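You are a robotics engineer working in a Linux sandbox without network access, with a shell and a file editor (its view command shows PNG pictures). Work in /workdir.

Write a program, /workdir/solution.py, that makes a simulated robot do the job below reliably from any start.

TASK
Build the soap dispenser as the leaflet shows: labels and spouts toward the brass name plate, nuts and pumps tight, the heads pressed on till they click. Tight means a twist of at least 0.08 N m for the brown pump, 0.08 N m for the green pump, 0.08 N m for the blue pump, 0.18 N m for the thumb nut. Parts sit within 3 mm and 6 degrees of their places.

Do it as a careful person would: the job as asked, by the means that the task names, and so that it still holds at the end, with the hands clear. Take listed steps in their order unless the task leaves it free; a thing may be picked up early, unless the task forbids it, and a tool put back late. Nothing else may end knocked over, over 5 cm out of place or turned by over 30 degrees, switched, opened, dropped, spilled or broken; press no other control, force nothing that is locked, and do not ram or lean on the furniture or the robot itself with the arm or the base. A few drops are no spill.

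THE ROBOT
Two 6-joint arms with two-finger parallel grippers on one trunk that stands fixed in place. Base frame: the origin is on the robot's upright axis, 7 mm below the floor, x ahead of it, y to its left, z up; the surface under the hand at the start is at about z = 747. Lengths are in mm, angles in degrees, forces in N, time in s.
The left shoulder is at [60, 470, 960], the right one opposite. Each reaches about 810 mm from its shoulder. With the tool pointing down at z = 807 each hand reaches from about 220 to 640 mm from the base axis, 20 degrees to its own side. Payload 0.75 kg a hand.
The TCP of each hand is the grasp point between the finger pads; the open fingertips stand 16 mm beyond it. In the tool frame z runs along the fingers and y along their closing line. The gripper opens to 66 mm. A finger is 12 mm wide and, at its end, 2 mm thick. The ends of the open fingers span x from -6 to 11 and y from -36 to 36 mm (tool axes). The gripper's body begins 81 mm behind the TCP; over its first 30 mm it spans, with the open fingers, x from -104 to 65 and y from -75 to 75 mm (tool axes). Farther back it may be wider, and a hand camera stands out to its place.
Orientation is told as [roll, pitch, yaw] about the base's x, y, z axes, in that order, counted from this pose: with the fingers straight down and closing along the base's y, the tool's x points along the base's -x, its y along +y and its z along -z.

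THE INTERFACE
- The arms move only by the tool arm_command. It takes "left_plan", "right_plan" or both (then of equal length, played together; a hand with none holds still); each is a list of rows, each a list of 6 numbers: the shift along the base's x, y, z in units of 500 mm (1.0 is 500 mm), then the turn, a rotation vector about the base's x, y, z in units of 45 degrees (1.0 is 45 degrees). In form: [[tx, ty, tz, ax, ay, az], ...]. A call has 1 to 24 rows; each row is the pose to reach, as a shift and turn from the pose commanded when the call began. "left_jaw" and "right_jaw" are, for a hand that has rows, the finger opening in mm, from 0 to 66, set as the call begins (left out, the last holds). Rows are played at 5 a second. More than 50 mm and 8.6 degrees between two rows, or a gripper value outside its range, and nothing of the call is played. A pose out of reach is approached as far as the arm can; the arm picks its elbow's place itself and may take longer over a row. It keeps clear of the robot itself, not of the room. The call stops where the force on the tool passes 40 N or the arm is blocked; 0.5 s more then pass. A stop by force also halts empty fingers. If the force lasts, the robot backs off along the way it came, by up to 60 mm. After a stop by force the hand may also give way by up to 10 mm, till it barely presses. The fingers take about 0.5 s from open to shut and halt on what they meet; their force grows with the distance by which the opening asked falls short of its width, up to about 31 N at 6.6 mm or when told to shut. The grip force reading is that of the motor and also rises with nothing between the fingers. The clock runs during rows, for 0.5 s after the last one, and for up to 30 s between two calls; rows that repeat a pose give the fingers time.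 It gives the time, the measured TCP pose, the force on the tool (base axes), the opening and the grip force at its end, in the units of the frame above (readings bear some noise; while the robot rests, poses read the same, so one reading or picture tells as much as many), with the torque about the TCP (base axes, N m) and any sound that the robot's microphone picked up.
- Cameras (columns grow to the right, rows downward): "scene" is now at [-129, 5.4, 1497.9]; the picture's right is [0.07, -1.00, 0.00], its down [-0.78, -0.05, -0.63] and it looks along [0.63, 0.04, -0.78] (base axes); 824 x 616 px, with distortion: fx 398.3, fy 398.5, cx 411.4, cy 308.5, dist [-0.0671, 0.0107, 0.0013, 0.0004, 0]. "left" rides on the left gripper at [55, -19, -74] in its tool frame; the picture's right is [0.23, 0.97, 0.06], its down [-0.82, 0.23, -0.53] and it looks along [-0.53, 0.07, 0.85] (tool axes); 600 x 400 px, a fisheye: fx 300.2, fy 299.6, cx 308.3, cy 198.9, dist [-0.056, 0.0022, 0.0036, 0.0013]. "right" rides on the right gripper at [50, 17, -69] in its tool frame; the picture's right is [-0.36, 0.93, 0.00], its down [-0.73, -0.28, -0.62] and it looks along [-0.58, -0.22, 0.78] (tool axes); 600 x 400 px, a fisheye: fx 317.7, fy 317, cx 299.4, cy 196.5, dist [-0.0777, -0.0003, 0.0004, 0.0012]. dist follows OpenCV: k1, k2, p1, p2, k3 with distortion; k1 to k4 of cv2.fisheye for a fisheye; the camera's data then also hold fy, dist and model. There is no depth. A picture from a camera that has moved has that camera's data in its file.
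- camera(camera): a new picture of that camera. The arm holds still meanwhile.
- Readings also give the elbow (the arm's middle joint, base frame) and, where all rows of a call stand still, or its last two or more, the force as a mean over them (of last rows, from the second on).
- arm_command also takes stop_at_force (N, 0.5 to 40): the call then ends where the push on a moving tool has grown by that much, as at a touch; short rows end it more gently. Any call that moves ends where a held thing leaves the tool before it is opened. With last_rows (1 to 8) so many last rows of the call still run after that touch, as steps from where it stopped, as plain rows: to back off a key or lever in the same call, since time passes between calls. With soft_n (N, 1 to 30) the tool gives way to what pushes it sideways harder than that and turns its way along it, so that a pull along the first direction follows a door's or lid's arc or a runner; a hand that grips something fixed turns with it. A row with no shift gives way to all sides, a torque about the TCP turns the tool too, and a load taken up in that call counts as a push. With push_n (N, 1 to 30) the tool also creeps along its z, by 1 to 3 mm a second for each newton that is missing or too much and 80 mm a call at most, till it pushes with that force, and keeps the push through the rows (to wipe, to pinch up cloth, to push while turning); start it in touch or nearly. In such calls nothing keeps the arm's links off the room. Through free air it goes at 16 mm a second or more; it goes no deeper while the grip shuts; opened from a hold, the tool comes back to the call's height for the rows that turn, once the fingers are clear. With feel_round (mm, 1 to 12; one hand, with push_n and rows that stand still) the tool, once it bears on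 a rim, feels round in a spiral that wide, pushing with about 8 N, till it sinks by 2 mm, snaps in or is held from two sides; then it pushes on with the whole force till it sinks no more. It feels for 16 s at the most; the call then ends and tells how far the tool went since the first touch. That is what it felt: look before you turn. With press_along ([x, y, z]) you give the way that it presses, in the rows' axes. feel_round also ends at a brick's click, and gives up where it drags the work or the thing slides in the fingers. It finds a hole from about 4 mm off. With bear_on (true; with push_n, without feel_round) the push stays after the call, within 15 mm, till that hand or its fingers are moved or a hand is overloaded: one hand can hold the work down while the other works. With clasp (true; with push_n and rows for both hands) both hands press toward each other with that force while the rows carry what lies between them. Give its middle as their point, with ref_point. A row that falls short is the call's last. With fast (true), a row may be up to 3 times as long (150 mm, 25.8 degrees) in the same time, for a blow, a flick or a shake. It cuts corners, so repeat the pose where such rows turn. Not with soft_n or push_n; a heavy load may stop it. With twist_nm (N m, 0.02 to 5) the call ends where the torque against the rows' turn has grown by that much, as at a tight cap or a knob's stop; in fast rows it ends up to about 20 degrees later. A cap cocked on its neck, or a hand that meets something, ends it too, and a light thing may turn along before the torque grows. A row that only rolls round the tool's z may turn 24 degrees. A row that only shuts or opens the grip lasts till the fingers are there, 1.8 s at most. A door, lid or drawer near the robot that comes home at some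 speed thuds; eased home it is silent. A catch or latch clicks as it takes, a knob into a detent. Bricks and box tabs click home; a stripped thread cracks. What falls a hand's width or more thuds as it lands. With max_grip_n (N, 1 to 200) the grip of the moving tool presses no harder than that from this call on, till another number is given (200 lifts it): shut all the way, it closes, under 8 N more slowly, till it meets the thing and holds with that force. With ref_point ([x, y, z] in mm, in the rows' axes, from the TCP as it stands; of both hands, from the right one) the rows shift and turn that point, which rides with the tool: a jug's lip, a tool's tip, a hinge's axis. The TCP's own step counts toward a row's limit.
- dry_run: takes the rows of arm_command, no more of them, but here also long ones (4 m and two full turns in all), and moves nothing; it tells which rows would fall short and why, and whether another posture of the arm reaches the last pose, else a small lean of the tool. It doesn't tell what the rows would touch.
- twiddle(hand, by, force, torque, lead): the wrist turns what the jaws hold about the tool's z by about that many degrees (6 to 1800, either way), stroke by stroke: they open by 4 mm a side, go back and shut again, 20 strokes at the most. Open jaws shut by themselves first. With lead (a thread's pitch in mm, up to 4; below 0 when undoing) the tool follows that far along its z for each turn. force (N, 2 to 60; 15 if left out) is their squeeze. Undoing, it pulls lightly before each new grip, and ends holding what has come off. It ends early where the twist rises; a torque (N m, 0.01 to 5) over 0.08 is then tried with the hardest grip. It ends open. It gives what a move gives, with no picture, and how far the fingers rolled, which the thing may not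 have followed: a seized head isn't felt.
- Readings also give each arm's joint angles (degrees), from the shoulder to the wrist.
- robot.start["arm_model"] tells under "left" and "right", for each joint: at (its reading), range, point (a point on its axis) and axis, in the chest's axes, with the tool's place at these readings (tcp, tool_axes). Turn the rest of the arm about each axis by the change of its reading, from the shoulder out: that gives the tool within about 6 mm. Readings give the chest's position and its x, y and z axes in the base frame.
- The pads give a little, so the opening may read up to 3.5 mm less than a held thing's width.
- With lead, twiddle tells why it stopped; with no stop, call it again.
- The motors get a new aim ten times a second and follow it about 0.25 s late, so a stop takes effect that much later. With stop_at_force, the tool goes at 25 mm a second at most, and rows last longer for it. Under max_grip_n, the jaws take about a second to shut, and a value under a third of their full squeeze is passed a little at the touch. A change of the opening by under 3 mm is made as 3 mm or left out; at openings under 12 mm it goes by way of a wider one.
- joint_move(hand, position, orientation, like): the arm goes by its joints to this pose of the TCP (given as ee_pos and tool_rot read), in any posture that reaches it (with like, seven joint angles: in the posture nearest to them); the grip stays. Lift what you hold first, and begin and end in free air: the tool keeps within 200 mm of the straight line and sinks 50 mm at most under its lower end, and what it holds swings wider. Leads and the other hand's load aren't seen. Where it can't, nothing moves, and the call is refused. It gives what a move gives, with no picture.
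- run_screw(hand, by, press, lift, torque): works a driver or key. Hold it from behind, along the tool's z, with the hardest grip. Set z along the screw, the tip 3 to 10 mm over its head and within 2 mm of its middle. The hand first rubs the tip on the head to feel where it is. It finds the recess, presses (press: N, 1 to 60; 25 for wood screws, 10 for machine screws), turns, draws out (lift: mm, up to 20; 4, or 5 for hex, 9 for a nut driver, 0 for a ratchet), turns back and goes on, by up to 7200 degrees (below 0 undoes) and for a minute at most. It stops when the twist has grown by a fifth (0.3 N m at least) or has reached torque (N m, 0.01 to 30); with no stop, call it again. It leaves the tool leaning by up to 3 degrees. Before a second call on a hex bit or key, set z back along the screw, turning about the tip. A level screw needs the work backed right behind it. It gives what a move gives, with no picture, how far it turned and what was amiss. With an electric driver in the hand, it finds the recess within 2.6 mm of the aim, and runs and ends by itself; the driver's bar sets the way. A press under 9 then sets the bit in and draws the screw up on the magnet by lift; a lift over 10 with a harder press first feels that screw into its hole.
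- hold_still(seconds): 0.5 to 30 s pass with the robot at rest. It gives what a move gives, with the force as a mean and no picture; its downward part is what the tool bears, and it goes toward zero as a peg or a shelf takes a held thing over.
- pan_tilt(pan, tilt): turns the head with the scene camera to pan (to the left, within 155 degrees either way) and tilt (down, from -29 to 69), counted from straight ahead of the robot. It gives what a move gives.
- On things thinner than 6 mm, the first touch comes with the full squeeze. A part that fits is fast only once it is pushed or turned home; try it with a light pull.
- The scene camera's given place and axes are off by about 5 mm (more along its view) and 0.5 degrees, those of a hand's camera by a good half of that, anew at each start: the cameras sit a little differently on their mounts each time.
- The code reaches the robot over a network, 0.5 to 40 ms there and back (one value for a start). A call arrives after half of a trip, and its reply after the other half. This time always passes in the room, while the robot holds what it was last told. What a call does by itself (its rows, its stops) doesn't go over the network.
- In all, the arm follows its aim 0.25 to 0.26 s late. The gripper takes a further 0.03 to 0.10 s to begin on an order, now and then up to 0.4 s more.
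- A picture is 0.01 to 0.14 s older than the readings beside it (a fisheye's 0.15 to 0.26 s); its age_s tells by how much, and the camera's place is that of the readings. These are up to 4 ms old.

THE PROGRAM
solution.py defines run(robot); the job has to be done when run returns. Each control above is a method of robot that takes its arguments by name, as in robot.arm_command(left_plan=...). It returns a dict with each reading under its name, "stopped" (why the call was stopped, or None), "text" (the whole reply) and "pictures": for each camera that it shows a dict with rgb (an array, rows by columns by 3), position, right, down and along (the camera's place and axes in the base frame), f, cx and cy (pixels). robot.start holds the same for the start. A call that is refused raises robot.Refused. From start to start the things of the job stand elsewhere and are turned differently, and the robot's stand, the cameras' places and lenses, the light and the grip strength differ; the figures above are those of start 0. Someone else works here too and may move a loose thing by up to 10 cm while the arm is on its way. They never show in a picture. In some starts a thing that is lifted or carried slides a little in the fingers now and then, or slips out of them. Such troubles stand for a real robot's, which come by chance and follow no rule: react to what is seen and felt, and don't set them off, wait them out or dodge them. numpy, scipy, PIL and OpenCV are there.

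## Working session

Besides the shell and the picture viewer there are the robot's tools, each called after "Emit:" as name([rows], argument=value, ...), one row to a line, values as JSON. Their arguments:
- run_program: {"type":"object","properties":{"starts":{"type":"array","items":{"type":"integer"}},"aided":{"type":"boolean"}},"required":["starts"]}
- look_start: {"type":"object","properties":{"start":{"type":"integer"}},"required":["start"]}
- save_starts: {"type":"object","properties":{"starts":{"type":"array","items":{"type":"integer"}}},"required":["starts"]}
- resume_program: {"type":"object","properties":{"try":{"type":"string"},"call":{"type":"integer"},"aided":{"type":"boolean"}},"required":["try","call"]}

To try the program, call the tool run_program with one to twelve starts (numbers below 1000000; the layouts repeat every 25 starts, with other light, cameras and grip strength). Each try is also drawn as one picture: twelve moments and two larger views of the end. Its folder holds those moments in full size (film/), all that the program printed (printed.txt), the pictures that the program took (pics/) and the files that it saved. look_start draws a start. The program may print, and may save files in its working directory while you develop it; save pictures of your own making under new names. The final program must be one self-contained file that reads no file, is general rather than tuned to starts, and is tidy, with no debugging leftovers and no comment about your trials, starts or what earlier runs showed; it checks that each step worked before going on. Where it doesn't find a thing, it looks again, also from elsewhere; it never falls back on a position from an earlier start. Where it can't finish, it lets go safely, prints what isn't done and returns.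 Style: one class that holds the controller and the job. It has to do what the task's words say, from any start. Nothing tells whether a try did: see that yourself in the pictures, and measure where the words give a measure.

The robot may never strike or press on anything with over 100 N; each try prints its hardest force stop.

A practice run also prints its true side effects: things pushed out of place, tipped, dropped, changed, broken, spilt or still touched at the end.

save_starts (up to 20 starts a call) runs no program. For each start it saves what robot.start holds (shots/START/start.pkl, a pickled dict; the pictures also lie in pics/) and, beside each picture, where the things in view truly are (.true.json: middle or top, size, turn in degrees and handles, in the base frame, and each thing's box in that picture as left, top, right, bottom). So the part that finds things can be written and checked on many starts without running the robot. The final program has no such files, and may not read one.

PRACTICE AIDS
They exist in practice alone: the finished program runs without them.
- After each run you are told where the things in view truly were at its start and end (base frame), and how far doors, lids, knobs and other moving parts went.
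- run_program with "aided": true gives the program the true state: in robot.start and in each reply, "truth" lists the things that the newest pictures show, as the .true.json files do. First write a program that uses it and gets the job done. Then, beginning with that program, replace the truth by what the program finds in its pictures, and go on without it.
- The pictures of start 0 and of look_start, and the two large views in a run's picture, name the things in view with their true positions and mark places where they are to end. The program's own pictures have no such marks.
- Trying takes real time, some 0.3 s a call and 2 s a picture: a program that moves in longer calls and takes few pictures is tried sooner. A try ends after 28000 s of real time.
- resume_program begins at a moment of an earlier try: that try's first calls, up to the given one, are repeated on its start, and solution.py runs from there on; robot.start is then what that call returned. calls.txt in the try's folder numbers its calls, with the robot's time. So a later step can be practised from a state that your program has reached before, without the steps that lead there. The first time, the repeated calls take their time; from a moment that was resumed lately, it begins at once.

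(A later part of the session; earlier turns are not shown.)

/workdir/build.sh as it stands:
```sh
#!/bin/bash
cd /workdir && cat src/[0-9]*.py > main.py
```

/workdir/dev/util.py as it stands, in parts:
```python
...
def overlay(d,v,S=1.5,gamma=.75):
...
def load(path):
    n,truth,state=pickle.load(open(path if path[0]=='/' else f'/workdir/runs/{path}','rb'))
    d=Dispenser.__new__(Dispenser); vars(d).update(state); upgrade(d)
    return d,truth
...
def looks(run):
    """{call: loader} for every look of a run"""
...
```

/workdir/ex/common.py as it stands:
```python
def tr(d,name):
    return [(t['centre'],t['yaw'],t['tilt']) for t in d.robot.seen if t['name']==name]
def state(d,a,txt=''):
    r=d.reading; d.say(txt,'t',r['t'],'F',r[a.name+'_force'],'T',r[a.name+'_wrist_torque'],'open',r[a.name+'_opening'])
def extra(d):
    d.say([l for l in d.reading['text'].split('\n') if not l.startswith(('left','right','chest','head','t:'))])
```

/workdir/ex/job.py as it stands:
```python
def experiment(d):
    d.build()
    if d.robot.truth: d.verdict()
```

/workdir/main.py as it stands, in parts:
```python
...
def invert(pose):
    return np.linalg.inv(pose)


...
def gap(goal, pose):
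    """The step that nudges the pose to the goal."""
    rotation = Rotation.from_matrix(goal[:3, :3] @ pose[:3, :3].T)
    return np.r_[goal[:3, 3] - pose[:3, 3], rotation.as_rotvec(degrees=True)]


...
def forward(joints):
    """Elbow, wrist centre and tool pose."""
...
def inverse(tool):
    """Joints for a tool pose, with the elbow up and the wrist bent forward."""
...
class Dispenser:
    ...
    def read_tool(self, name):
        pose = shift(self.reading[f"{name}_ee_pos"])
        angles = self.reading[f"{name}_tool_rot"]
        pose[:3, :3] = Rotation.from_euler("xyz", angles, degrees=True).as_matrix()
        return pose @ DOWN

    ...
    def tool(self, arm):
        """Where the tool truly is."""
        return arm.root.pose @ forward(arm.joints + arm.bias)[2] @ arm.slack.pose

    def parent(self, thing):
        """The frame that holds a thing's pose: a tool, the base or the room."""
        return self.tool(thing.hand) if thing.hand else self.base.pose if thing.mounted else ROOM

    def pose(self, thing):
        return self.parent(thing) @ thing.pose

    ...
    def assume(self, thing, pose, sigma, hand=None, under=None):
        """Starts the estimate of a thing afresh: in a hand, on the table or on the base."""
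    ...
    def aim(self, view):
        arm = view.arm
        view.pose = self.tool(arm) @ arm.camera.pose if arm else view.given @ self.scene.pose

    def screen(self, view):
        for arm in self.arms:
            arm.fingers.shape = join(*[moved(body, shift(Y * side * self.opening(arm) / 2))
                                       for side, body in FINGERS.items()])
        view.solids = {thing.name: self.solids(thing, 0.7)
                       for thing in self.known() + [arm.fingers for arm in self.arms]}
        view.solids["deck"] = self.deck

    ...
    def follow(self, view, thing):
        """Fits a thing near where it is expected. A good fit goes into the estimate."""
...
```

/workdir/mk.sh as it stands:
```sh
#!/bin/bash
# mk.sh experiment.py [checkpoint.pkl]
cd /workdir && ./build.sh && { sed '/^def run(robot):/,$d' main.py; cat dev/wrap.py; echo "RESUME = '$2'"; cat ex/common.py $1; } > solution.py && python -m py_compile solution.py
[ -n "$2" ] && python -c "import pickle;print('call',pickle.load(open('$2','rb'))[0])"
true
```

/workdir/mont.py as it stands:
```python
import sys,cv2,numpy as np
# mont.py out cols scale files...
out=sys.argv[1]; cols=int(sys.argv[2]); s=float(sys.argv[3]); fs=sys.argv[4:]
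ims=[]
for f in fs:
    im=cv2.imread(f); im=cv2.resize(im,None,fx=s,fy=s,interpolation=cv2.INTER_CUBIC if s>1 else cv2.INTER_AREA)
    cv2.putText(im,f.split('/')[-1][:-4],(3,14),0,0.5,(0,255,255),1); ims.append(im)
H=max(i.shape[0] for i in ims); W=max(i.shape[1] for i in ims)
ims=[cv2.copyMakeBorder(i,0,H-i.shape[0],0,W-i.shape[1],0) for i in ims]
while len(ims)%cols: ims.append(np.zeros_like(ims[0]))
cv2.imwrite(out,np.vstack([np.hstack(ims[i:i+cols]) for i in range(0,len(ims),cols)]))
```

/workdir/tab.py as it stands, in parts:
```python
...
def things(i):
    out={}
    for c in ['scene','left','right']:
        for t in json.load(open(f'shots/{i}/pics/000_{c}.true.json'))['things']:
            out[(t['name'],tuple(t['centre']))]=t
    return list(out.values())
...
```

```bash
cd /workdir && ./lg 039_start49 615 650 | cut -c1-140; cat > dev/t42.py <<'E'
from util import *
# t42 run checkpoint call name [held]
run,cp,n,name=sys.argv[1],sys.argv[2],int(sys.argv[3]),sys.argv[4]; held=len(sys.argv)>5
d,_=load(f'{run}/{cp}.pkl'); L=looks(run); v=L[n](); prev=L[max(k for k in L if k<n)]()
log=pickle.load(open(f'/workdir/runs/{run}/log.pkl','rb'))
d.reading=[l[3] for l in log if l[0]<n and l[1]!='camera'][-1]
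arm={a.name:a for a in d.arms}[v.cam]; v.arm=arm
for a,(T,o) in zip(d.arms,v.tools):
    a.joints=inverse(invert(a.shoulder)@d.read_tool(a.name)); a.slack.pose=invert(a.root.pose@forward(a.joints+a.bias)[2])@T
t=[t for t in d.things if t.name==name][0]
d.base.pose=v.things['base']
for u in d.things:
    u.pose=invert(d.parent(u))@v.things[u.name]
if held:
    d.assume(t,invert(d.tool(arm))@v.things[name],(0.8,0.3,0.8,0.7,1,0.7),hand=arm); arm.load=t; arm.sighted=None
d.aim(v); d.screen(v); P=d.pose(t); t0=time.process_time(); s=d.follow(v,t); t.fit=s.fit
print(s.fit,s.share,gap(s.pose,P),gap(d.pose(t),P),time.process_time()-t0)
cv2.imwrite(f'/workdir/v/w{n}.png',overlay(d,v,1.2))
E
cd dev; python t42.py 039_start49 gP 642 'green pump' 1; python t42.py 039_start35 bP 677 'blue pump'; python t42.py 039_start30 2N 531 base
```

```text
[617] twists [-14 20 -10 98 117 155 171 182 203] -51.2
[620] right lf:90 base:53 st:65 bar:79 rB:84 gB:60 bB:67 rP:74 2N:69
[620] seated brown pump [ 0. 0.3 1.99 0.07 -0.04 -6.66] 74 76
[620] truly [-0.42 0.57 1.08 0. 0. ]
[620] BEGIN green pump t 1020.5
[620] checkpoint gP
[620] move green pump right 4.1 [ 370.21 -103.75 852.95] 32 50.8 [ 0. 0. 70.]
[624] right lf:90 st:65 gP:59 bH:71
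[628] jump pump stand [23.03 1.63 1.15 2.72 0.39 -0.08 -0.02]
[628] right st:68 gP:48 bH:21
[634] gripped green pump 30.8 [ 0.31 0.21 0.08 0.02 -0.03 -0.03]
[638] right lf:91 st:60 gP:73 bH:71
[642] right lf:88 base:71 bar:79 bB:58 rP:3 gP:46 bP:57 rH:67 gH:71 bH:70 2N:80
[643] right lf:89 base:67 bar:79 bB:72 rP:1 gP:47 bP:59 rH:67 gH:72 bH:73 2N:80
[643] line [-0.61 0.15 22.2 ] [0.2 0.21 0.04]
[643] truly [ -2.23 15.46 122.01 57. -0. ]
[645] right lf:89 base:68 bar:79 bB:67 rP:19 gP:46 bP:55 rH:69 gH:72 bH:72 2N:82
[645] line [-0.38 1.08 13.41] [0.28 0.28 0.04]
[645] truly [ -2.24 15.46 113.01 57. -0. ]
[647] right lf:89 base:75 bar:76 bB:70 rP:25 gP:38 bP:60 rH:66 gH:73 bH:72 2N:79
[647] line [1.35 0.17 7.21] [-0.08 -0.18 0.08]
[647] truly [ -3.22 15.25 107.01 58. -0. ]
[649] right lf:88 base:70 bar:77 bB:70 rP:28 gP:50 bP:60 rH:69 gH:73 bH:77 2N:74
[649] line [0.12 0.25 3.89] [-0.07 -0.22 0.09]
[649] truly [ -2.24 15.46 104.01 58. -0. ]
0.6996957648961555 0.6752802694588823 [  7.99  -4.91   4.24 -31.1  -49.33  -0.  ] [  7.98  -4.94   4.17 -31.18 -49.3    0.14] 0.40936059299999994
0.5975481961543483 0.9678936471666201 [-16.78   2.69   1.3   -0.9    0.18  -0.  ] [-16.89   3.1    0.17  -0.06   0.01  -0.17] 0.19703146700000007
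0.5737213863127923 0.2843588614559355 [-4.53  6.54 -0.09 -0.12  0.07  2.66] [-4.37  6.82 -0.01 -0.    0.    2.65] 0.41570947999999996
```

```bash
cd /workdir && ./mk.sh ex/job.py
```

```text
(no output)
```

Emit:
run_program(starts=[50,51,54,59,62,63,64,65,68,69,71,73], aided=true)

```text
start 50: the program ran to its end; ended at 650 s after 372 calls; force stops 0; side effects: none; picture: runs/043_start50/film.png
truly, at the start (base frame, mm): dispenser base middle [348.0, 108.0, 808.0], turned -5.0 degrees; brown bottle middle [416.0, 459.0, 808.0], turned 147.0 degrees; green bottle middle [421.0, 290.0, 808.0], turned -147.0 degrees; blue bottle middle [572.0, 447.0, 808.0], turned -36.0 degrees; lock bar middle [282.0, 335.0, 764.0], turned 100.0 degrees; brown pump middle [465.0, -197.0, 763.0], turned -68.0 degrees; brown pump head middle [305.0, -47.0, 757.0], turned -154.0 degrees; green pump middle [419.0, -451.0, 763.0], turned -59.0 degrees; green pump head middle [502.0, -111.0, 757.0], turned 89.0 degrees; blue pump middle [446.0, 5.0, 763.0], turned -32.0 degrees; blue pump head middle [374.0, -153.0, 757.0], turned -75.0 degrees; thumb nut middle [256.0, -209.0, 755.0], turned -4.0 degrees; thumb nut middle [597.0, -96.0, 755.0], turned -38.0 degrees; bar rest middle [283.0, 332.0, 754.0], turned -79.0 degrees; pump stand middle [561.0, -245.0, 802.0], turned -70.0 degrees; leaflet middle [654.0, 156.0, 879.0], turned -82.0 degrees
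truly, at the end (base frame, mm): dispenser base middle [348.0, 108.0, 808.0], turned -5.0 degrees; brown bottle middle [287.0, 113.0, 820.0], turned -5.0 degrees; green bottle middle [347.0, 109.0, 820.0], turned -5.0 degrees; blue bottle middle [409.0, 104.0, 820.0], turned -5.0 degrees; lock bar middle [347.0, 108.0, 857.0], turned 175.0 degrees; brown pump middle [465.0, -197.0, 763.0], turned -68.0 degrees; brown pump head middle [305.0, -47.0, 757.0], turned -154.0 degrees; green pump middle [419.0, -451.0, 763.0], turned -59.0 degrees; green pump head middle [502.0, -111.0, 757.0], turned 89.0 degrees; blue pump middle [446.0, 5.0, 763.0], turned -32.0 degrees; blue pump head middle [374.0, -153.0, 757.0], turned -75.0 degrees; thumb nut middle [208.0, 207.0, 760.0], turned -155.0 degrees; thumb nut middle [422.0, -78.0, 755.0], turned -104.0 degrees; bar rest middle [283.0, 332.0, 754.0], turned -79.0 degrees

start 51: the program ran to its end; ended at 1529 s after 964 calls; force stops 1, the hardest at 40 N; side effects: none; picture: runs/043_start51/film.png
truly, at the start (base frame, mm): dispenser base middle [466.0, 64.0, 806.0], turned -70.0 degrees; brown bottle middle [481.0, 271.0, 806.0], turned 21.0 degrees; green bottle middle [567.0, 325.0, 806.0], turned -4.0 degrees; blue bottle middle [404.0, 238.0, 806.0], turned -84.0 degrees; lock bar middle [429.0, 439.0, 762.0], turned -128.0 degrees; brown pump middle [387.0, -229.0, 761.0], turned -54.0 degrees; brown pump head middle [568.0, -76.0, 755.0], turned -70.0 degrees; green pump middle [674.0, -150.0, 760.0], turned -59.0 degrees; green pump head middle [568.0, 152.0, 755.0], turned -30.0 degrees; blue pump middle [487.0, -336.0, 761.0], turned -50.0 degrees; blue pump head middle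 [671.0, 77.0, 755.0], turned -10.0 degrees; thumb nut middle [601.0, 67.0, 753.0], turned -65.0 degrees; thumb nut middle [325.0, 10.0, 753.0], turned -88.0 degrees; pump stand middle [616.0, -226.0, 800.0], turned -88.0 degrees; bar rest middle [425.0, 436.0, 752.0], turned -114.0 degrees
truly, at the end (base frame, mm): dispenser base middle [337.0, 30.0, 806.0], turned -73.0 degrees; brown bottle middle [318.0, 90.0, 818.0], turned -73.0 degrees; green bottle middle [337.0, 31.0, 818.0], turned -74.0 degrees; blue bottle middle [355.0, -29.0, 818.0], turned -74.0 degrees; lock bar middle [335.0, 31.0, 855.0], turned -73.0 degrees; brown pump middle [318.0, 90.0, 834.0], turned -150.0 degrees; brown pump head middle [307.0, 86.0, 902.0], turned -72.0 degrees; green pump middle [337.0, 31.0, 834.0], turned -168.0 degrees; green pump head middle [325.0, 27.0, 901.0], turned -73.0 degrees; blue pump middle [355.0, -29.0, 834.0], turned -72.0 degrees; blue pump head middle [344.0, -32.0, 901.0], turned -73.0 degrees; thumb nut middle [302.0, 141.0, 866.0], turned 177.0 degrees; thumb nut middle [371.0, -80.0, 866.0], turned 179.0 degrees; bar rest middle [425.0, 436.0, 752.0], turned -114.0 degrees

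start 54: the program ran to its end; ended at 1430 s after 925 calls; force stops 0; side effects: none; picture: runs/043_start54/film.png
truly, at the start (base frame, mm): dispenser base middle [355.0, 68.0, 809.0], turned 6.0 degrees; brown bottle middle [396.0, 344.0, 809.0], turned 18.0 degrees; green bottle middle [338.0, 438.0, 809.0], turned -62.0 degrees; blue bottle middle [497.0, 348.0, 809.0], turned 143.0 degrees; lock bar middle [317.0, 257.0, 765.0], turned 113.0 degrees; brown pump middle [601.0, -203.0, 764.0], turned -94.0 degrees; brown pump head middle [372.0, -318.0, 758.0], turned 83.0 degrees; green pump middle [350.0, -43.0, 764.0], turned 161.0 degrees; green pump head middle [480.0, -380.0, 758.0], turned -99.0 degrees; blue pump middle [466.0, -285.0, 764.0], turned -7.0 degrees; blue pump head middle [552.0, -56.0, 758.0], turned -166.0 degrees; thumb nut middle [346.0, -174.0, 756.0], turned 49.0 degrees; thumb nut middle [228.0, 199.0, 756.0], turned 70.0 degrees; pump stand middle [550.0, -161.0, 803.0], turned -32.0 degrees; bar rest middle [321.0, 256.0, 755.0], turned -83.0 degrees
truly, at the end (base frame, mm): dispenser base middle [346.0, 52.0, 809.0], turned 15.0 degrees; brown bottle middle [287.0, 36.0, 821.0], turned 13.0 degrees; green bottle middle [347.0, 51.0, 821.0], turned 14.0 degrees; blue bottle middle [406.0, 68.0, 821.0], turned 15.0 degrees; lock bar middle [346.0, 53.0, 858.0], turned -165.0 degrees; brown pump middle [287.0, 36.0, 837.0], turned 120.0 degrees; brown pump head middle [290.0, 25.0, 904.0], turned 16.0 degrees; green pump middle [347.0, 51.0, 837.0], turned 43.0 degrees; green pump head middle [350.0, 40.0, 904.0], turned 15.0 degrees; blue pump middle [406.0, 68.0, 837.0], turned -86.0 degrees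; blue pump head middle [409.0, 57.0, 905.0], turned 16.0 degrees; thumb nut middle [234.0, 22.0, 869.0], turned 23.0 degrees; thumb nut middle [459.0, 82.0, 869.0], turned 171.0 degrees; bar rest middle [321.0, 256.0, 755.0], turned -83.0 degrees

start 59: the program ran to its end; ended at 1533 s after 991 calls; force stops 0; side effects: none; picture: runs/043_start59/film.png
truly, at the start (base frame, mm): dispenser base middle [459.0, 173.0, 806.0], turned 160.0 degrees; brown bottle middle [530.0, 461.0, 806.0], turned 79.0 degrees; green bottle middle [373.0, 319.0, 806.0], turned 58.0 degrees; blue bottle middle [469.0, 302.0, 806.0], turned 97.0 degrees; lock bar middle [277.0, 366.0, 762.0], turned 80.0 degrees; brown pump middle [344.0, 89.0, 761.0], turned -59.0 degrees; brown pump head middle [263.0, -306.0, 755.0], turned -68.0 degrees; green pump middle [447.0, -381.0, 761.0], turned -81.0 degrees; green pump head middle [309.0, -15.0, 755.0], turned 52.0 degrees; blue pump middle [549.0, 22.0, 761.0], turned -146.0 degrees; blue pump head middle [297.0, -98.0, 755.0], turned -127.0 degrees; thumb nut middle [404.0, -70.0, 753.0], turned 137.0 degrees; thumb nut middle [230.0, 161.0, 753.0], turned 24.0 degrees; bar rest middle [281.0, 368.0, 752.0], turned -104.0 degrees; pump stand middle [544.0, -248.0, 800.0], turned -34.0 degrees
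truly, at the end (base frame, mm): dispenser base middle [349.0, 134.0, 806.0], turned -178.0 degrees; brown bottle middle [411.0, 136.0, 818.0], turned -180.0 degrees; green bottle middle [349.0, 134.0, 818.0], turned -180.0 degrees; blue bottle middle [287.0, 132.0, 818.0], turned -179.0 degrees; lock bar middle [348.0, 133.0, 855.0], turned -178.0 degrees; brown pump middle [411.0, 136.0, 834.0], turned -166.0 degrees; brown pump head middle [410.0, 148.0, 901.0], turned -177.0 degrees; green pump middle [349.0, 134.0, 834.0], turned -80.0 degrees; green pump head middle [349.0, 146.0, 901.0], turned -180.0 degrees; blue pump middle [287.0, 132.0, 834.0], turned 114.0 degrees; blue pump head middle [287.0, 143.0, 902.0], turned -178.0 degrees; thumb nut middle [233.0, 130.0, 866.0], turned -81.0 degrees; thumb nut middle [465.0, 138.0, 866.0], turned 58.0 degrees; bar rest middle [281.0, 368.0, 752.0], turned -104.0 degrees

start 62: the program ran to its end; ended at 1728 s after 1125 calls; force stops 0; side effects: none; picture: runs/043_start62/film.png
truly, at the start (base frame, mm): dispenser base middle [523.0, 13.0, 800.0], turned -139.0 degrees; brown bottle middle [454.0, 315.0, 801.0], turned 131.0 degrees; green bottle middle [477.0, 214.0, 801.0], turned 100.0 degrees; blue bottle middle [529.0, 496.0, 801.0], turned 164.0 degrees; lock bar middle [334.0, 279.0, 757.0], turned -108.0 degrees; brown pump middle [470.0, -361.0, 756.0], turned -136.0 degrees; brown pump head middle [645.0, -198.0, 750.0], turned -145.0 degrees; green pump middle [291.0, -77.0, 756.0], turned -127.0 degrees; green pump head middle [668.0, -254.0, 750.0], turned -124.0 degrees; blue pump middle [628.0, -372.0, 756.0], turned 49.0 degrees; blue pump head middle [405.0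, 136.0, 750.0], turned -117.0 degrees; thumb nut middle [363.0, -469.0, 748.0], turned -169.0 degrees; thumb nut middle [346.0, -82.0, 748.0], turned 87.0 degrees; bar rest middle [336.0, 282.0, 747.0], turned -95.0 degrees; pump stand middle [526.0, -302.0, 795.0], turned -103.0 degrees
truly, at the end (base frame, mm): dispenser base middle [434.0, 112.0, 800.0], turned -141.0 degrees; brown bottle middle [482.0, 152.0, 813.0], turned -142.0 degrees; green bottle middle [434.0, 112.0, 813.0], turned -141.0 degrees; blue bottle middle [385.0, 73.0, 813.0], turned -142.0 degrees; lock bar middle [434.0, 113.0, 850.0], turned 40.0 degrees; brown pump middle [482.0, 152.0, 829.0], turned -2.0 degrees; brown pump head middle [475.0, 161.0, 896.0], turned -142.0 degrees; green pump middle [434.0, 112.0, 829.0], turned -98.0 degrees; green pump head middle [427.0, 121.0, 896.0], turned -142.0 degrees; blue pump middle [385.0, 73.0, 829.0], turned -122.0 degrees; blue pump head middle [378.0, 82.0, 896.0], turned -138.0 degrees; thumb nut middle [344.0, 39.0, 861.0], turned 137.0 degrees; thumb nut middle [523.0, 186.0, 861.0], turned 106.0 degrees; bar rest middle [336.0, 282.0, 747.0], turned -95.0 degrees; pump stand middle [526.0, -303.0, 795.0], turned -103.0 degrees

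start 63: the program ran to its end; ended at 1706 s after 1090 calls; force stops 0; side effects: none; picture: runs/043_start63/film.png
truly, at the start (base frame, mm): dispenser base middle [460.0, 57.0, 810.0], turned 10.0 degrees; brown bottle middle [525.0, 184.0, 811.0], turned 177.0 degrees; green bottle middle [420.0, 382.0, 811.0], turned -120.0 degrees; blue bottle middle [523.0, 277.0, 811.0], turned -96.0 degrees; lock bar middle [289.0, 245.0, 767.0], turned -80.0 degrees; brown pump middle [729.0, -207.0, 766.0], turned 6.0 degrees; brown pump head middle [535.0, -379.0, 760.0], turned 127.0 degrees; green pump middle [692.0, -380.0, 766.0], turned 129.0 degrees; green pump head middle [308.0, -105.0, 760.0], turned -125.0 degrees; blue pump middle [578.0, -296.0, 766.0], turned -20.0 degrees; blue pump head middle [416.0, -254.0, 760.0], turned 89.0 degrees; thumb nut middle [333.0, -368.0, 758.0], turned 175.0 degrees; thumb nut middle [406.0, -113.0, 758.0], turned -115.0 degrees; bar rest middle [292.0, 246.0, 757.0], turned -91.0 degrees; pump stand middle [658.0, -225.0, 805.0], turned -51.0 degrees
truly, at the end (base frame, mm): dispenser base middle [368.0, 60.0, 810.0], turned 33.0 degrees; brown bottle middle [316.0, 26.0, 823.0], turned 31.0 degrees; green bottle middle [368.0, 60.0, 823.0], turned 31.0 degrees; blue bottle middle [420.0, 93.0, 823.0], turned 33.0 degrees; lock bar middle [369.0, 60.0, 860.0], turned 32.0 degrees; brown pump middle [316.0, 26.0, 839.0], turned -64.0 degrees; brown pump head middle [323.0, 17.0, 906.0], turned 34.0 degrees; green pump middle [368.0, 60.0, 839.0], turned 84.0 degrees; green pump head middle [374.0, 50.0, 906.0], turned 32.0 degrees; blue pump middle [420.0, 93.0, 839.0], turned -53.0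 degrees; blue pump head middle [427.0, 83.0, 906.0], turned 35.0 degrees; thumb nut middle [270.0, -3.0, 871.0], turned -150.0 degrees; thumb nut middle [466.0, 122.0, 871.0], turned -111.0 degrees; bar rest middle [292.0, 246.0, 757.0], turned -91.0 degrees

start 64: the program ran to its end; ended at 1719 s after 1094 calls; force stops 0; side effects: none; picture: runs/043_start64/film.png
truly, at the start (base frame, mm): dispenser base middle [500.0, 146.0, 800.0], turned -95.0 degrees; brown bottle middle [524.0, 345.0, 800.0], turned 85.0 degrees; green bottle middle [600.0, 183.0, 800.0], turned -126.0 degrees; blue bottle middle [595.0, 376.0, 800.0], turned 79.0 degrees; lock bar middle [325.0, 423.0, 756.0], turned 106.0 degrees; brown pump middle [500.0, -78.0, 755.0], turned -112.0 degrees; brown pump head middle [345.0, -110.0, 749.0], turned 55.0 degrees; green pump middle [647.0, 69.0, 755.0], turned -66.0 degrees; green pump head middle [301.0, 88.0, 749.0], turned 77.0 degrees; blue pump middle [403.0, 0.0, 755.0], turned -46.0 degrees; blue pump head middle [438.0, -98.0, 749.0], turned -176.0 degrees; thumb nut middle [273.0, -38.0, 747.0], turned -133.0 degrees; thumb nut middle [302.0, -195.0, 747.0], turned -38.0 degrees; pump stand middle [528.0, -178.0, 794.0], turned -94.0 degrees; bar rest middle [324.0, 421.0, 746.0], turned -100.0 degrees
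truly, at the end (base frame, mm): dispenser base middle [461.0, 162.0, 800.0], turned -115.0 degrees; brown bottle middle [487.0, 218.0, 812.0], turned -117.0 degrees; green bottle middle [461.0, 162.0, 812.0], turned -116.0 degrees; blue bottle middle [435.0, 105.0, 812.0], turned -117.0 degrees; lock bar middle [462.0, 162.0, 849.0], turned 65.0 degrees; brown pump middle [487.0, 218.0, 828.0], turned -32.0 degrees; brown pump head middle [477.0, 223.0, 895.0], turned -114.0 degrees; green pump middle [461.0, 162.0, 828.0], turned -12.0 degrees; green pump head middle [450.0, 167.0, 895.0], turned -115.0 degrees; blue pump middle [435.0, 105.0, 828.0], turned -70.0 degrees; blue pump head middle [424.0, 110.0, 896.0], turned -113.0 degrees; thumb nut middle [510.0, 267.0, 860.0], turned -98.0 degrees; thumb nut middle [412.0, 56.0, 860.0], turned 135.0 degrees; bar rest middle [324.0, 421.0, 746.0], turned -100.0 degrees

start 65: the program ran to its end; ended at 1640 s after 1079 calls; force stops 0; side effects: none; picture: runs/043_start65/film.png
truly, at the start (base frame, mm): dispenser base middle [521.0, -6.0, 801.0], turned 39.0 degrees; brown bottle middle [509.0, 308.0, 801.0], turned 26.0 degrees; green bottle middle [558.0, 166.0, 801.0], turned -127.0 degrees; blue bottle middle [624.0, 336.0, 801.0], turned -12.0 degrees; lock bar middle [331.0, 279.0, 757.0], turned -41.0 degrees; brown pump middle [609.0, -171.0, 756.0], turned -33.0 degrees; brown pump head middle [463.0, -314.0, 750.0], turned 38.0 degrees; green pump middle [406.0, -449.0, 756.0], turned -105.0 degrees; green pump head middle [377.0, -200.0, 750.0], turned 152.0 degrees; blue pump middle [648.0, -439.0, 755.0], turned -79.0 degrees; blue pump head middle [367.0, -350.0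, 750.0], turned 72.0 degrees; thumb nut middle [585.0, -471.0, 748.0], turned -152.0 degrees; thumb nut middle [305.0, 84.0, 748.0], turned 147.0 degrees; bar rest middle [334.0, 274.0, 747.0], turned -60.0 degrees; pump stand middle [611.0, -294.0, 795.0], turned -70.0 degrees
truly, at the end (base frame, mm): dispenser base middle [380.0, 60.0, 801.0], turned 34.0 degrees; brown bottle middle [329.0, 26.0, 813.0], turned 33.0 degrees; green bottle middle [381.0, 60.0, 813.0], turned 33.0 degrees; blue bottle middle [432.0, 95.0, 813.0], turned 34.0 degrees; lock bar middle [381.0, 60.0, 850.0], turned 34.0 degrees; brown pump middle [329.0, 26.0, 829.0], turned -34.0 degrees; brown pump head middle [335.0, 16.0, 896.0], turned 33.0 degrees; green pump middle [381.0, 60.0, 829.0], turned -67.0 degrees; green pump head middle [387.0, 50.0, 896.0], turned 33.0 degrees; blue pump middle [432.0, 95.0, 829.0], turned 178.0 degrees; blue pump head middle [295.0, 415.0, 750.0], turned -121.0 degrees; thumb nut middle [477.0, 124.0, 861.0], turned -151.0 degrees; thumb nut middle [284.0, -5.0, 861.0], turned -91.0 degrees; bar rest middle [334.0, 274.0, 747.0], turned -60.0 degrees; coffee spoon middle [191.0, 838.0, 756.0], turned -79.0 degrees

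start 68: the program ran to its end; ended at 1521 s after 991 calls; force stops 0; side effects: none; picture: runs/043_start68/film.png
truly, at the start (base frame, mm): dispenser base middle [425.0, 1.0, 802.0], turned -101.0 degrees; brown bottle middle [307.0, -72.0, 803.0], turned 134.0 degrees; green bottle middle [449.0, 209.0, 803.0], turned -89.0 degrees; blue bottle middle [520.0, 191.0, 803.0], turned 147.0 degrees; lock bar middle [320.0, 217.0, 759.0], turned -105.0 degrees; brown pump middle [290.0, -457.0, 758.0], turned 52.0 degrees; brown pump head middle [320.0, -139.0, 752.0], turned 114.0 degrees; green pump middle [440.0, -565.0, 758.0], turned -142.0 degrees; green pump head middle [241.0, -51.0, 752.0], turned 172.0 degrees; blue pump middle [525.0, -376.0, 758.0], turned 36.0 degrees; blue pump head middle [378.0, -474.0, 752.0], turned -142.0 degrees; thumb nut middle [299.0, -295.0, 750.0], turned -8.0 degrees; thumb nut middle [616.0, -444.0, 750.0], turned 13.0 degrees; pump stand middle [487.0, -385.0, 797.0], turned -92.0 degrees; bar rest middle [320.0, 217.0, 749.0], turned -96.0 degrees; leaflet middle [754.0, -101.0, 874.0], turned -88.0 degrees
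truly, at the end (base frame, mm): dispenser base middle [380.0, -88.0, 802.0], turned -86.0 degrees; brown bottle middle [375.0, -26.0, 815.0], turned -88.0 degrees; green bottle middle [380.0, -88.0, 815.0], turned -87.0 degrees; blue bottle middle [385.0, -150.0, 815.0], turned -88.0 degrees; lock bar middle [380.0, -89.0, 852.0], turned 94.0 degrees; brown pump middle [375.0, -26.0, 831.0], turned -157.0 degrees; brown pump head middle [364.0, -27.0, 898.0], turned -85.0 degrees; green pump middle [380.0, -88.0, 831.0], turned 20.0 degrees; green pump head middle [368.0, -89.0, 898.0], turned -83.0 degrees; blue pump middle [385.0, -150.0, 831.0], turned -132.0 degrees; blue pump head middle [373.0, -151.0, 898.0], turned -84.0 degrees; thumb nut middle [389.0, -203.0, 863.0], turned -106.0 degrees; thumb nut middle [372.0, 28.0, 863.0], turned 89.0 degrees; pump stand middle [488.0, -386.0, 797.0], turned -92.0 degrees; bar rest middle [320.0, 217.0, 749.0], turned -96.0 degrees

start 69: the program ran to its end; ended at 769 s after 443 calls; force stops 0; side effects: none; picture: runs/043_start69/film.png
truly, at the start (base frame, mm): dispenser base middle [448.0, -1.0, 795.0], turned -13.0 degrees; brown bottle middle [331.0, 215.0, 795.0], turned 179.0 degrees; green bottle middle [395.0, 99.0, 795.0], turned 96.0 degrees; blue bottle middle [624.0, 392.0, 795.0], turned -64.0 degrees; lock bar middle [446.0, 333.0, 751.0], turned 90.0 degrees; brown pump middle [597.0, -376.0, 750.0], turned 16.0 degrees; brown pump head middle [287.0, -383.0, 744.0], turned 41.0 degrees; green pump middle [495.0, -301.0, 750.0], turned -179.0 degrees; green pump head middle [613.0, 67.0, 744.0], turned -69.0 degrees; blue pump middle [306.0, -214.0, 750.0],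 turned 76.0 degrees; blue pump head middle [462.0, 151.0, 744.0], turned -93.0 degrees; thumb nut middle [398.0, -235.0, 742.0], turned 106.0 degrees; thumb nut middle [355.0, -131.0, 742.0], turned 47.0 degrees; pump stand middle [539.0, -256.0, 789.0], turned -81.0 degrees; bar rest middle [441.0, 332.0, 741.0], turned -92.0 degrees
truly, at the end (base frame, mm): dispenser base middle [369.0, -41.0, 795.0], turned -47.0 degrees; brown bottle middle [327.0, 4.0, 807.0], turned -47.0 degrees; green bottle middle [368.0, -41.0, 807.0], turned -47.0 degrees; blue bottle middle [411.0, -86.0, 807.0], turned -47.0 degrees; lock bar middle [397.0, 131.0, 737.0], turned 97.0 degrees; brown pump middle [383.0, -360.0, 749.0], turned 0.0 degrees; brown pump head middle [287.0, -383.0, 744.0], turned 41.0 degrees; green pump middle [434.0, -272.0, 750.0], turned -164.0 degrees; green pump head middle [613.0, 67.0, 744.0], turned -69.0 degrees; blue pump middle [306.0, -214.0, 750.0], turned 76.0 degrees; blue pump head middle [462.0, 151.0, 744.0], turned -93.0 degrees; thumb nut middle [398.0, -235.0, 742.0], turned 106.0 degrees; thumb nut middle [355.0, -131.0, 742.0], turned 47.0 degrees; bar rest middle [442.0, 332.0, 741.0], turned -92.0 degrees

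start 71: the program ran to its end; ended at 961 s after 571 calls; force stops 0; side effects: none; picture: runs/043_start71/film.png
truly, at the start (base frame, mm): dispenser base middle [482.0, 9.0, 806.0], turned -89.0 degrees; brown bottle middle [527.0, 200.0, 806.0], turned 123.0 degrees; green bottle middle [552.0, 434.0, 806.0], turned -133.0 degrees; blue bottle middle [284.0, 245.0, 806.0], turned 137.0 degrees; lock bar middle [415.0, 311.0, 762.0], turned -98.0 degrees; brown pump middle [668.0, -30.0, 761.0], turned 73.0 degrees; brown pump head middle [505.0, -253.0, 755.0], turned -93.0 degrees; green pump middle [411.0, -202.0, 761.0], turned 155.0 degrees; green pump head middle [407.0, -335.0, 755.0], turned -140.0 degrees; blue pump middle [344.0, -255.0, 761.0], turned -33.0 degrees; blue pump head middle [705.0, -386.0, 755.0], turned 138.0 degrees; thumb nut middle [533.0, -351.0, 753.0], turned 170.0 degrees; thumb nut middle [481.0, -364.0, 753.0], turned -119.0 degrees; pump stand middle [628.0, -230.0, 800.0], turned -57.0 degrees; bar rest middle [410.0, 314.0, 752.0], turned -102.0 degrees
truly, at the end (base frame, mm): dispenser base middle [324.0, -7.0, 806.0], turned -87.0 degrees; brown bottle middle [320.0, 55.0, 818.0], turned -87.0 degrees; green bottle middle [323.0, -7.0, 818.0], turned -86.0 degrees; blue bottle middle [327.0, -69.0, 818.0], turned -86.0 degrees; lock bar middle [323.0, -6.0, 856.0], turned -87.0 degrees; brown pump middle [685.0, -24.0, 762.0], turned 11.0 degrees; brown pump head middle [505.0, -253.0, 755.0], turned -93.0 degrees; green pump middle [411.0, -202.0, 761.0], turned 155.0 degrees; green pump head middle [407.0, -335.0, 755.0], turned -140.0 degrees; blue pump middle [344.0, -255.0, 761.0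], turned -33.0 degrees; blue pump head middle [705.0, -386.0, 755.0], turned 138.0 degrees; thumb nut middle [330.0, -123.0, 867.0], turned -137.0 degrees; thumb nut middle [317.0, 109.0, 867.0], turned 78.0 degrees; bar rest middle [410.0, 314.0, 752.0], turned -102.0 degrees

start 73: the program ran to its end; ended at 1758 s after 1139 calls; force stops 0; side effects: none; picture: runs/043_start73/film.png
truly, at the start (base frame, mm): dispenser base middle [538.0, 32.0, 801.0], turned -96.0 degrees; brown bottle middle [572.0, 293.0, 801.0], turned -148.0 degrees; green bottle middle [686.0, 559.0, 801.0], turned -113.0 degrees; blue bottle middle [604.0, 409.0, 801.0], turned 25.0 degrees; lock bar middle [430.0, 260.0, 757.0], turned 80.0 degrees; brown pump middle [571.0, -392.0, 756.0], turned -75.0 degrees; brown pump head middle [449.0, -92.0, 750.0], turned -57.0 degrees; green pump middle [630.0, -5.0, 756.0], turned 61.0 degrees; green pump head middle [444.0, -6.0, 750.0], turned -141.0 degrees; blue pump middle [329.0, -311.0, 756.0], turned -73.0 degrees; blue pump head middle [358.0, -97.0, 750.0], turned 26.0 degrees; thumb nut middle [498.0, -266.0, 748.0], turned -72.0 degrees; thumb nut middle [348.0, -219.0, 748.0], turned -72.0 degrees; pump stand middle [680.0, -220.0, 795.0], turned -155.0 degrees
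truly, at the end (base frame, mm): dispenser base middle [554.0, 264.0, 801.0], turned -106.0 degrees; brown bottle middle [571.0, 324.0, 813.0], turned -106.0 degrees; green bottle middle [554.0, 264.0, 813.0], turned -108.0 degrees; blue bottle middle [538.0, 205.0, 813.0], turned -106.0 degrees; lock bar middle [554.0, 263.0, 851.0], turned 74.0 degrees; brown pump middle [571.0, 324.0, 830.0], turned -23.0 degrees; brown pump head middle [560.0, 327.0, 896.0], turned -105.0 degrees; green pump middle [554.0, 264.0, 830.0], turned 120.0 degrees; green pump head middle [543.0, 267.0, 897.0], turned -105.0 degrees; blue pump middle [538.0, 205.0, 830.0], turned -53.0 degrees; blue pump head middle [526.0, 208.0, 897.0], turned -106.0 degrees; thumb nut middle [523.0, 152.0, 862.0], turned 82.0 degrees; thumb nut middle [586.0, 375.0, 862.0], turned 39.0 degrees; bar rest middle [435.0, 262.0, 747.0], turned -98.0 degrees
```

```bash
cd /workdir; ./sm 043
```

```text
== 043_start50 [372] VERDICT 4 done worst [1.55 0.11]  0
 1 [313] the grip missed the first nut | shut<tighten<install
 8 [345] the first nut can't be moved | set_aside<fetch<mount<install
== 043_start51 [964] VERDICT 12 done worst [2.64 2.1 ] bar:[-1.94 -1.72 -0.51 0. -0.37] 0
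 1 [80] the right arm was stopped: stopped in row 5 (right hand): the force on the tool passed its limit at 40 N (the readings are from after the stop) | swing<follow_rou
 1 [460] the second nut has slid in the fingers | check_hold<line_up<mount<install
== 043_start54 [925] VERDICT 12 done worst [2.04 3.29]  0
 1 [68] the brown pump isn't where it was | confirm<grasp<pick<relay<set_aside<clear_way<place_base
== 043_start59 [991] VERDICT 12 done worst [1.76 3. ]  0
 1 [305] the first nut has slid in the fingers | check_hold<line_up<mount<install
== 043_start62 [1125] VERDICT 12 done worst [1.79 2.37]  0
 1 [108] the brown head isn't where it was | confirm<grasp<pick<relay<set_aside<clear_way<place_base
 1 [113] the brown head can't be moved | set_aside<clear_way<place_base
== 043_start63 [1090] VERDICT 12 done worst [2.08 3.64] bH:[-1.37 -0.68 1.41 3. 2.07] 0
 1 [355] the first nut has slid in the fingers | check_hold<line_up<mount<install
 1 [1032] the blue head has slid in the fingers | check_hold<fetch<mount<install
== 043_start64 [1094] VERDICT 12 done worst [1.34 2.44]  0
 1 [68] the brown pump isn't where it was | confirm<grasp<pick<relay<set_aside<clear_way<place_base
== 043_start65 [1079] VERDICT 11 done worst [1.04 1.26]  0
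 1 [1028] the blue head isn't where it was | confirm<come_over<press_home<install
 8 [1051] the blue head can't be moved | set_aside<fetch<mount<install
== 043_start68 [991] VERDICT 12 done worst [1.58 2.75]  0
== 043_start69 [443] VERDICT 3 done worst [1.09 0.09]  0
 1 [338] the lock bar has slid in the fingers | check_hold<line_up<mount<install
 5 [362] the grip missed the lock bar | shut<grasp<pick<fetch<mount<install
 1 [429] the left arm was stopped: stopped in row 2 (left hand): the held thing left the tool | swing<glide<pick<fetch<mount<install
 2 [433] the lock bar can't be moved | set_aside<fetch<mount<install
== 043_start71 [571] VERDICT 6 done worst [1.54 0.52]  0
 1 [78] the grip missed the brown pump | shut<grasp<pick<relay<set_aside<clear_way<place_base
 9 [539] the brown pump can't be moved | set_aside<fetch<mount<install
== 043_start73 [1139] VERDICT 12 done worst [1.48 2.45]  0
 1 [780] the blue pump isn't where it was | confirm<grasp<pick<relay<set_aside<fetch<mount<install
```

```bash
cd /workdir && ./pt 043_start50 'first nut' | head -60; echo; ./pt 043_start65 'blue head' | head -60
```

```text
[274] BEGIN first nut t 448.7
[274] move first nut right 3.6 [233.21 120.6 856.84] 26 17.9 [ 0. 0. 70.]
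[283] gripped first nut 25.1 [ 0.12 -0.24 -0.27 -0.02 0.07 -0.15]
[293] slid first nut 3.7
[293] line [ 1.77 -4.06 15.75] [ 0.65 1.02 -0.28]
[293] truly [ 0.3 -1.49 25.14 1. -0. ]
[295] line [-1.53 -1.51 6.69] [-0.62 0.12 0.04]
[295] truly [-2.91 1.22 16.13 0. 0. ]
[297] line [-0.72 -0.14 3.41] [-0.35 0.04 0.14]
[297] truly [-2.97 2.21 13.14 0. -0. ]
[299] line [0.01 0.15 3.46] [-0.28 0.09 0.03]
[299] truly [-2.06 3.29 13.14 0. 0. ]
[301] sunk [ 0.23 1.79 5.76 0.69 -0.01 -0.11] [1.7, 5.2, 8.8]
[301] truly [-2.12 4.27 7.15 3. 0. ]
[302] heard: thud
Trouble: the grip missed the first nut
[313] TROUBLE shut < tighten < install
[329] jump base [38.5 0.23 2.43 0.62 1.4 -0.24 0.25]
[329] odd base 38
Trouble: the first nut can't be moved
[345] TROUBLE set_aside < fetch < mount < install
Trouble: the first nut can't be moved
[348] TROUBLE set_aside < fetch < mount < install
Trouble: the first nut can't be moved
[351] TROUBLE set_aside < fetch < mount < install
Trouble: the first nut can't be moved
[354] TROUBLE set_aside < fetch < mount < install
Trouble: the first nut can't be moved
[357] TROUBLE set_aside < fetch < mount < install
Trouble: the first nut can't be moved
[360] TROUBLE set_aside < fetch < mount < install
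Trouble: the first nut can't be moved
[363] TROUBLE set_aside < fetch < mount < install
Trouble: the first nut can't be moved
[366] TROUBLE set_aside < fetch < mount < install
Not done: first nut, second nut, brown pump, green pump, blue pump, brown head, green head, blue head
[372] VERDICT 4 done worst [1.55 0.11] 
calls 372 real 842 sim 648.7 cpu 155

[950] BEGIN blue head t 1423.3
[950] move blue head right 7.6 [485. -45. 737.57] 25 17.7 [ 0. 0. 70.]
[962] gripped blue head 23.6 [ 0.76 0.61 -1.38 -0.02 -0.27 -0.35]
[978] move blue head left 5.3 [429.48 93.85 883.88] 25 27.1 [ 0. 0. 70.]
[988] gripped blue head 23.8 [ 0.01 0.49 -1.28 -0.03 -0.52 0.76]
[996] line [-0.33 -1.73 20.29] [-0.04 -0.15 0.11]
[996] truly [-1.69 0.97 32.05 1. 1.3 ]
[998] line [0.07 0.72 7.74] [ 0.56 0.36 -0.04]
[998] truly [-0.57 2.53 19.05 2. 1.28]
[1000] line [ 0.47 -0.2 5.85] [ 0.08 -0.01 -0.21]
[1000] truly [-0.09 1.12 17.06 1. 0.27]
[1002] line [-0.9 -1.34 0.58] [ 0.05 -0.1 0.03]
[1002] truly [-2.51 1.36 12.05 1. 1.27]
[1004] line [-1.38 -0.98 -0.63] [ 0.22 -0.24 -0.35]
[1004] truly [-2.31 1.35 11.05 1. 0.27]
[1006] line [ 0.44 -0.69 -0.59] [-0.01 -0.34 0.39]
[1006] truly [-0.3 1.11 11.06 1. 1.31]
[1008] line [-0.05 -0.82 -0.95] [ 0.1 -0.56 0.27]
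[1008] truly [-1.15 1.73 11.06 1. 1.36]
[1010] line [-0.22 -0.97 -1.02] [ 0.14 -0.63 0.32]
[1010] truly [-1.16 1.79 11.07 1. 1.42]
[1012] line [-0.46 -0.97 -1.1 ] [ 0.26 -0.66 0.11]
[1012] truly [-0.97 1.84 11.07 1. 0.45]
[1015] push 12 [5.3, -8.3, 14.8] [427.33 94.12 913.13]
[1016] push 15 [4.6, -7.2, 17.6] [426.45 93.95 912.66]
[1018] sunk [-2.01 0.02 9.61 -0.42 0.56 0.16] [6.1, -7.1, 4.8]
[1018] truly [-0.9 4.06 11.06 2. 1.46]
[1019] pulled [-1.73 6.83 2.22 0.94 1.32 0.45] [0.3, -0.4, -6.0]
[1021] push 16 [2.6, -3.9, 14.6] [421.19 107.25 910.35]
[1022] push 20 [0.0, -2.3, 4.9] [416.35 115.57 891.07]
[1024] heard: thud
Trouble: the blue head isn't where it was
[1028] TROUBLE confirm < come_over < press_home < install
[1045] jump pump stand [20.13 0.53 0.72 -1.52 0.87 1.14 -0.28]
Trouble: the blue head can't be moved
[1051] TROUBLE set_aside < fetch < mount < install
Trouble: the blue head can't be moved
[1054] TROUBLE set_aside < fetch < mount < install
Trouble: the blue head can't be moved
[1057] TROUBLE set_aside < fetch < mount < install
Trouble: the blue head can't be moved
[1060] TROUBLE set_aside < fetch < mount < install
Trouble: the blue head can't be moved
[1063] TROUBLE set_aside < fetch < mount < install
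Trouble: the blue head can't be moved
[1066] TROUBLE set_aside < fetch < mount < install
Trouble: the blue head can't be moved
[1069] TROUBLE set_aside < fetch < mount < install
Trouble: the blue head can't be moved
[1072] TROUBLE set_aside < fetch < mount < install
Not done: blue head
[1079] VERDICT 11 done worst [1.04 1.26] 
calls 1079 real 2227 sim 1639.1 cpu 269
```

```bash
cd /workdir && ./pt 043_start69 'lock bar' | head -70; echo; ./lq 043_start71 50 130 | head -40;  ./lg 043_start71 530 545 | head
```

```text
[317] BEGIN lock bar t 508.7
[317] move lock bar left 2.6 [371.32 -42.84 839.65] 40 9.1 [ 0. 0. 70.]
[330] gripped lock bar 39.4 [ 0.53 0.28 -0.04 -0.02 0.3 -0.17]
[337] slid lock bar 34.1
[337] jump lock bar [1081.6 10.46 -10.7 -11.25 -69.07 -66.89 -0.43]
[337] odd lock bar 59
[338] stray [-14.84 -0.24 2.28 0.66 -95.98 0.04]
Trouble: the lock bar has slid in the fingers
[338] TROUBLE check_hold < line_up < mount < install
[354] jump lock bar [ 28.16 1.07 -5.2 -12.93 -0.35 0.22 0.19]
[354] odd lock bar 28
[354] move lock bar left 2.5 [370.43 -42.28 839.36] 40 9.1 [ 0. 0. 70.]
[357] jump lock bar [152.43 1.78 -7.21 -10.51 -0.54 -0.34 0.03]
[357] odd lock bar 108
[360] jump lock bar [186.96 -0.75 6.07 -10.82 0.22 -0.4 0.05]
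[360] odd lock bar 185
Trouble: the grip missed the lock bar
[362] TROUBLE shut < grasp < pick < fetch < mount < install
[366] jump lock bar [80.58 -0.94 4.14 -7.13 -0.25 -0.12 -0.09]
[366] odd lock bar 79
[366] move lock bar left 2.6 [367.59 -42.77 839.2 ] 40 9.4 [ 0. 0. 70.]
[369] jump lock bar [245.32 -1.98 9.35 -7.99 1.13 1.36 -0.24]
[369] odd lock bar 125
[371] jump lock bar [219.99 0.81 -4.26 -9.13 0.84 0.79 0.17]
[371] odd lock bar 219
Trouble: the grip missed the lock bar
[376] TROUBLE shut < grasp < pick < fetch < mount < install
[380] jump lock bar [98.81 2.1 -5.01 -7. 0.79 1.5 0.02]
[380] odd lock bar 97
[382] jump lock bar [48.09 1.94 -4.98 -6.04 -1.5 1.15 0.28]
[382] odd lock bar 33
[382] jump lock bar [ 29.44 -2.93 -1.77 -12.98 -0.52 2.06 0.23]
[382] odd lock bar 29
[382] move lock bar left 3.6 [370.11 -41.6 839.06] 40 9.1 [ 0. 0. 70.]
[386] jump lock bar [125.58 -0.36 -4.6 -10.04 -0.51 -0.31 -0.06]
[386] odd lock bar 99
[388] jump lock bar [179.39 -0.68 5.19 -10.24 0.2 -0.64 -0.07]
[388] odd lock bar 179
Trouble: the grip missed the lock bar
[390] TROUBLE shut < grasp < pick < fetch < mount < install
[394] jump lock bar [79.75 -0.91 4.64 -6.56 -0.19 -0.3 0.03]
[394] odd lock bar 77
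[394] move lock bar left 2.7 [368.79 -42.37 838.92] 40 9.4 [-8.58 69.47 60. ]
[397] jump lock bar [255.03 -2.24 9.39 -8.76 0.65 1.62 -0.04]
[397] odd lock bar 154
[401] jump lock bar [250.94 1.06 -5.1 -9.35 0.74 0.76 -0.03]
[401] odd lock bar 250
Trouble: the grip missed the lock bar
[404] TROUBLE shut < grasp < pick < fetch < mount < install
[408] jump lock bar [132.97 0.11 -4.15 -8.4 0.31 1.59 0.01]
[408] odd lock bar 133
[408] move lock bar left 2.9 [369.8 -42.08 838.61] 40 9.0 [ 0. 0. 70.]
[410] jump lock bar [82.38 1.03 -3.96 -6.53 0.93 0.07 0.05]
[410] odd lock bar 82
[412] jump lock bar [166.13 1.38 -4.76 -7.76 0.46 1.09 -0.07]
[412] odd lock bar 165
Trouble: the grip missed the lock bar
[418] TROUBLE shut < grasp < pick < fetch < mount < install
[422] jump lock bar [68.61 1.42 -4.01 -6.06 0.75 0.17 -0.01]
[422] odd lock bar 68
[422] move lock bar left 3.6 [369.96 -41.93 838.51] 40 17.5 [ 0. 0. 70.]
[424] jump lock bar [67.69 1.24 -3.06 -6.48 0.21 1.29 0.07]
[424] odd lock bar 66
[426] jump lock bar [168.99 1.37 -4.91 -8.29 -0.2 0.76 -0.03]
[426] odd lock bar 169
[428] gripped lock bar 39.1 [ 0.05 -0.02 -0.65 0.19 0.19 0.12]
[429] arm_command stopped: stopped in row 2 (left hand): the held thing left the tool
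Trouble: the left arm was stopped: stopped in row 2 (left hand): the held thing left the tool
[429] TROUBLE swing < glide < pick < fetch < mount < install
[433] jump lock bar [44.47 0.02 -7.09 1.38 1.21 0.84 97.62]

[51] jump pump stand [24.84 1.23 -1.14 -2.07 -1.35 -1.19 -0.5 ]
[63] move brown pump right 14.1 [ 485. -300. 761.36] 8 40.5 [ 0. 0. 70.]
Trouble: the grip missed the brown pump
[78] TROUBLE shut < grasp < pick < relay < set_aside < clear_way < place_base
[82] site 0.0 [-150. -30. 0.] 2.8 658.6
[82] move pump stand right 5.8 [ 631.67 -227.44 745.33] 11 45.1 [ 8.17 56.12 56.43]
[92] gripped pump stand 11.8 [-1.02 -0.75 0.72 0.12 -0.15 -0.13]
[96] jump pump stand [20.24 -1.35 -1.09 -2.28 0.1 1.46 -0.49]
[107] move base right 1.7 [409.12 -4.59 745.55] 14 18.0 [ 0. 0. 70.]
[120] gripped base 14.1 [ 1.95 1.11 -0.16 -0.35 0.38 0.25]
[129] site 0.0 [-90. 0. 0.] 2.2 618.3
[129] move base left 1.2 [323.02 -14.44 745.71] 14 8.9 [ 0. 0. 70.]
[531] arm_command stopped: stopped in row 22 (left hand): the torque grew by the amount asked
[531] stroke 1.0 118.1 True [ 0.01 -0.13 0.98 1.13 0.99 2.38] 24.8
[536] twists [ 0 -41 149 226 276 329] 122.2
[539] left base:72 bar:86 rB:82 gB:85 bB:87 gP:80 bP:86 1N:83 2N:86
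[539] seated second nut [-0.01 0.27 0.16 1.07 0.96 2.46] 86 86
[539] truly [-0.21 -0.21 0.5 0. -0. ]
[539] BEGIN brown pump t 899.7
[539] checkpoint rP
Trouble: the brown pump can't be moved
[539] TROUBLE set_aside < fetch < mount < install
```

```bash
cd /workdir && ls runs/043_start50/o | sed -n '/028[0-9]/,/031[0-9]/p' | tr '\n' ' '; python mont.py v/a.png 2 0.9 runs/043_start50/o/{0287,0293,0299,0301}.jpg
```

```text
0281.jpg 0287.jpg 0290.jpg 0293.jpg 0295.jpg 0297.jpg 0299.jpg 0301.jpg 0304.jpg 0308.jpg 0311.jpg 
```

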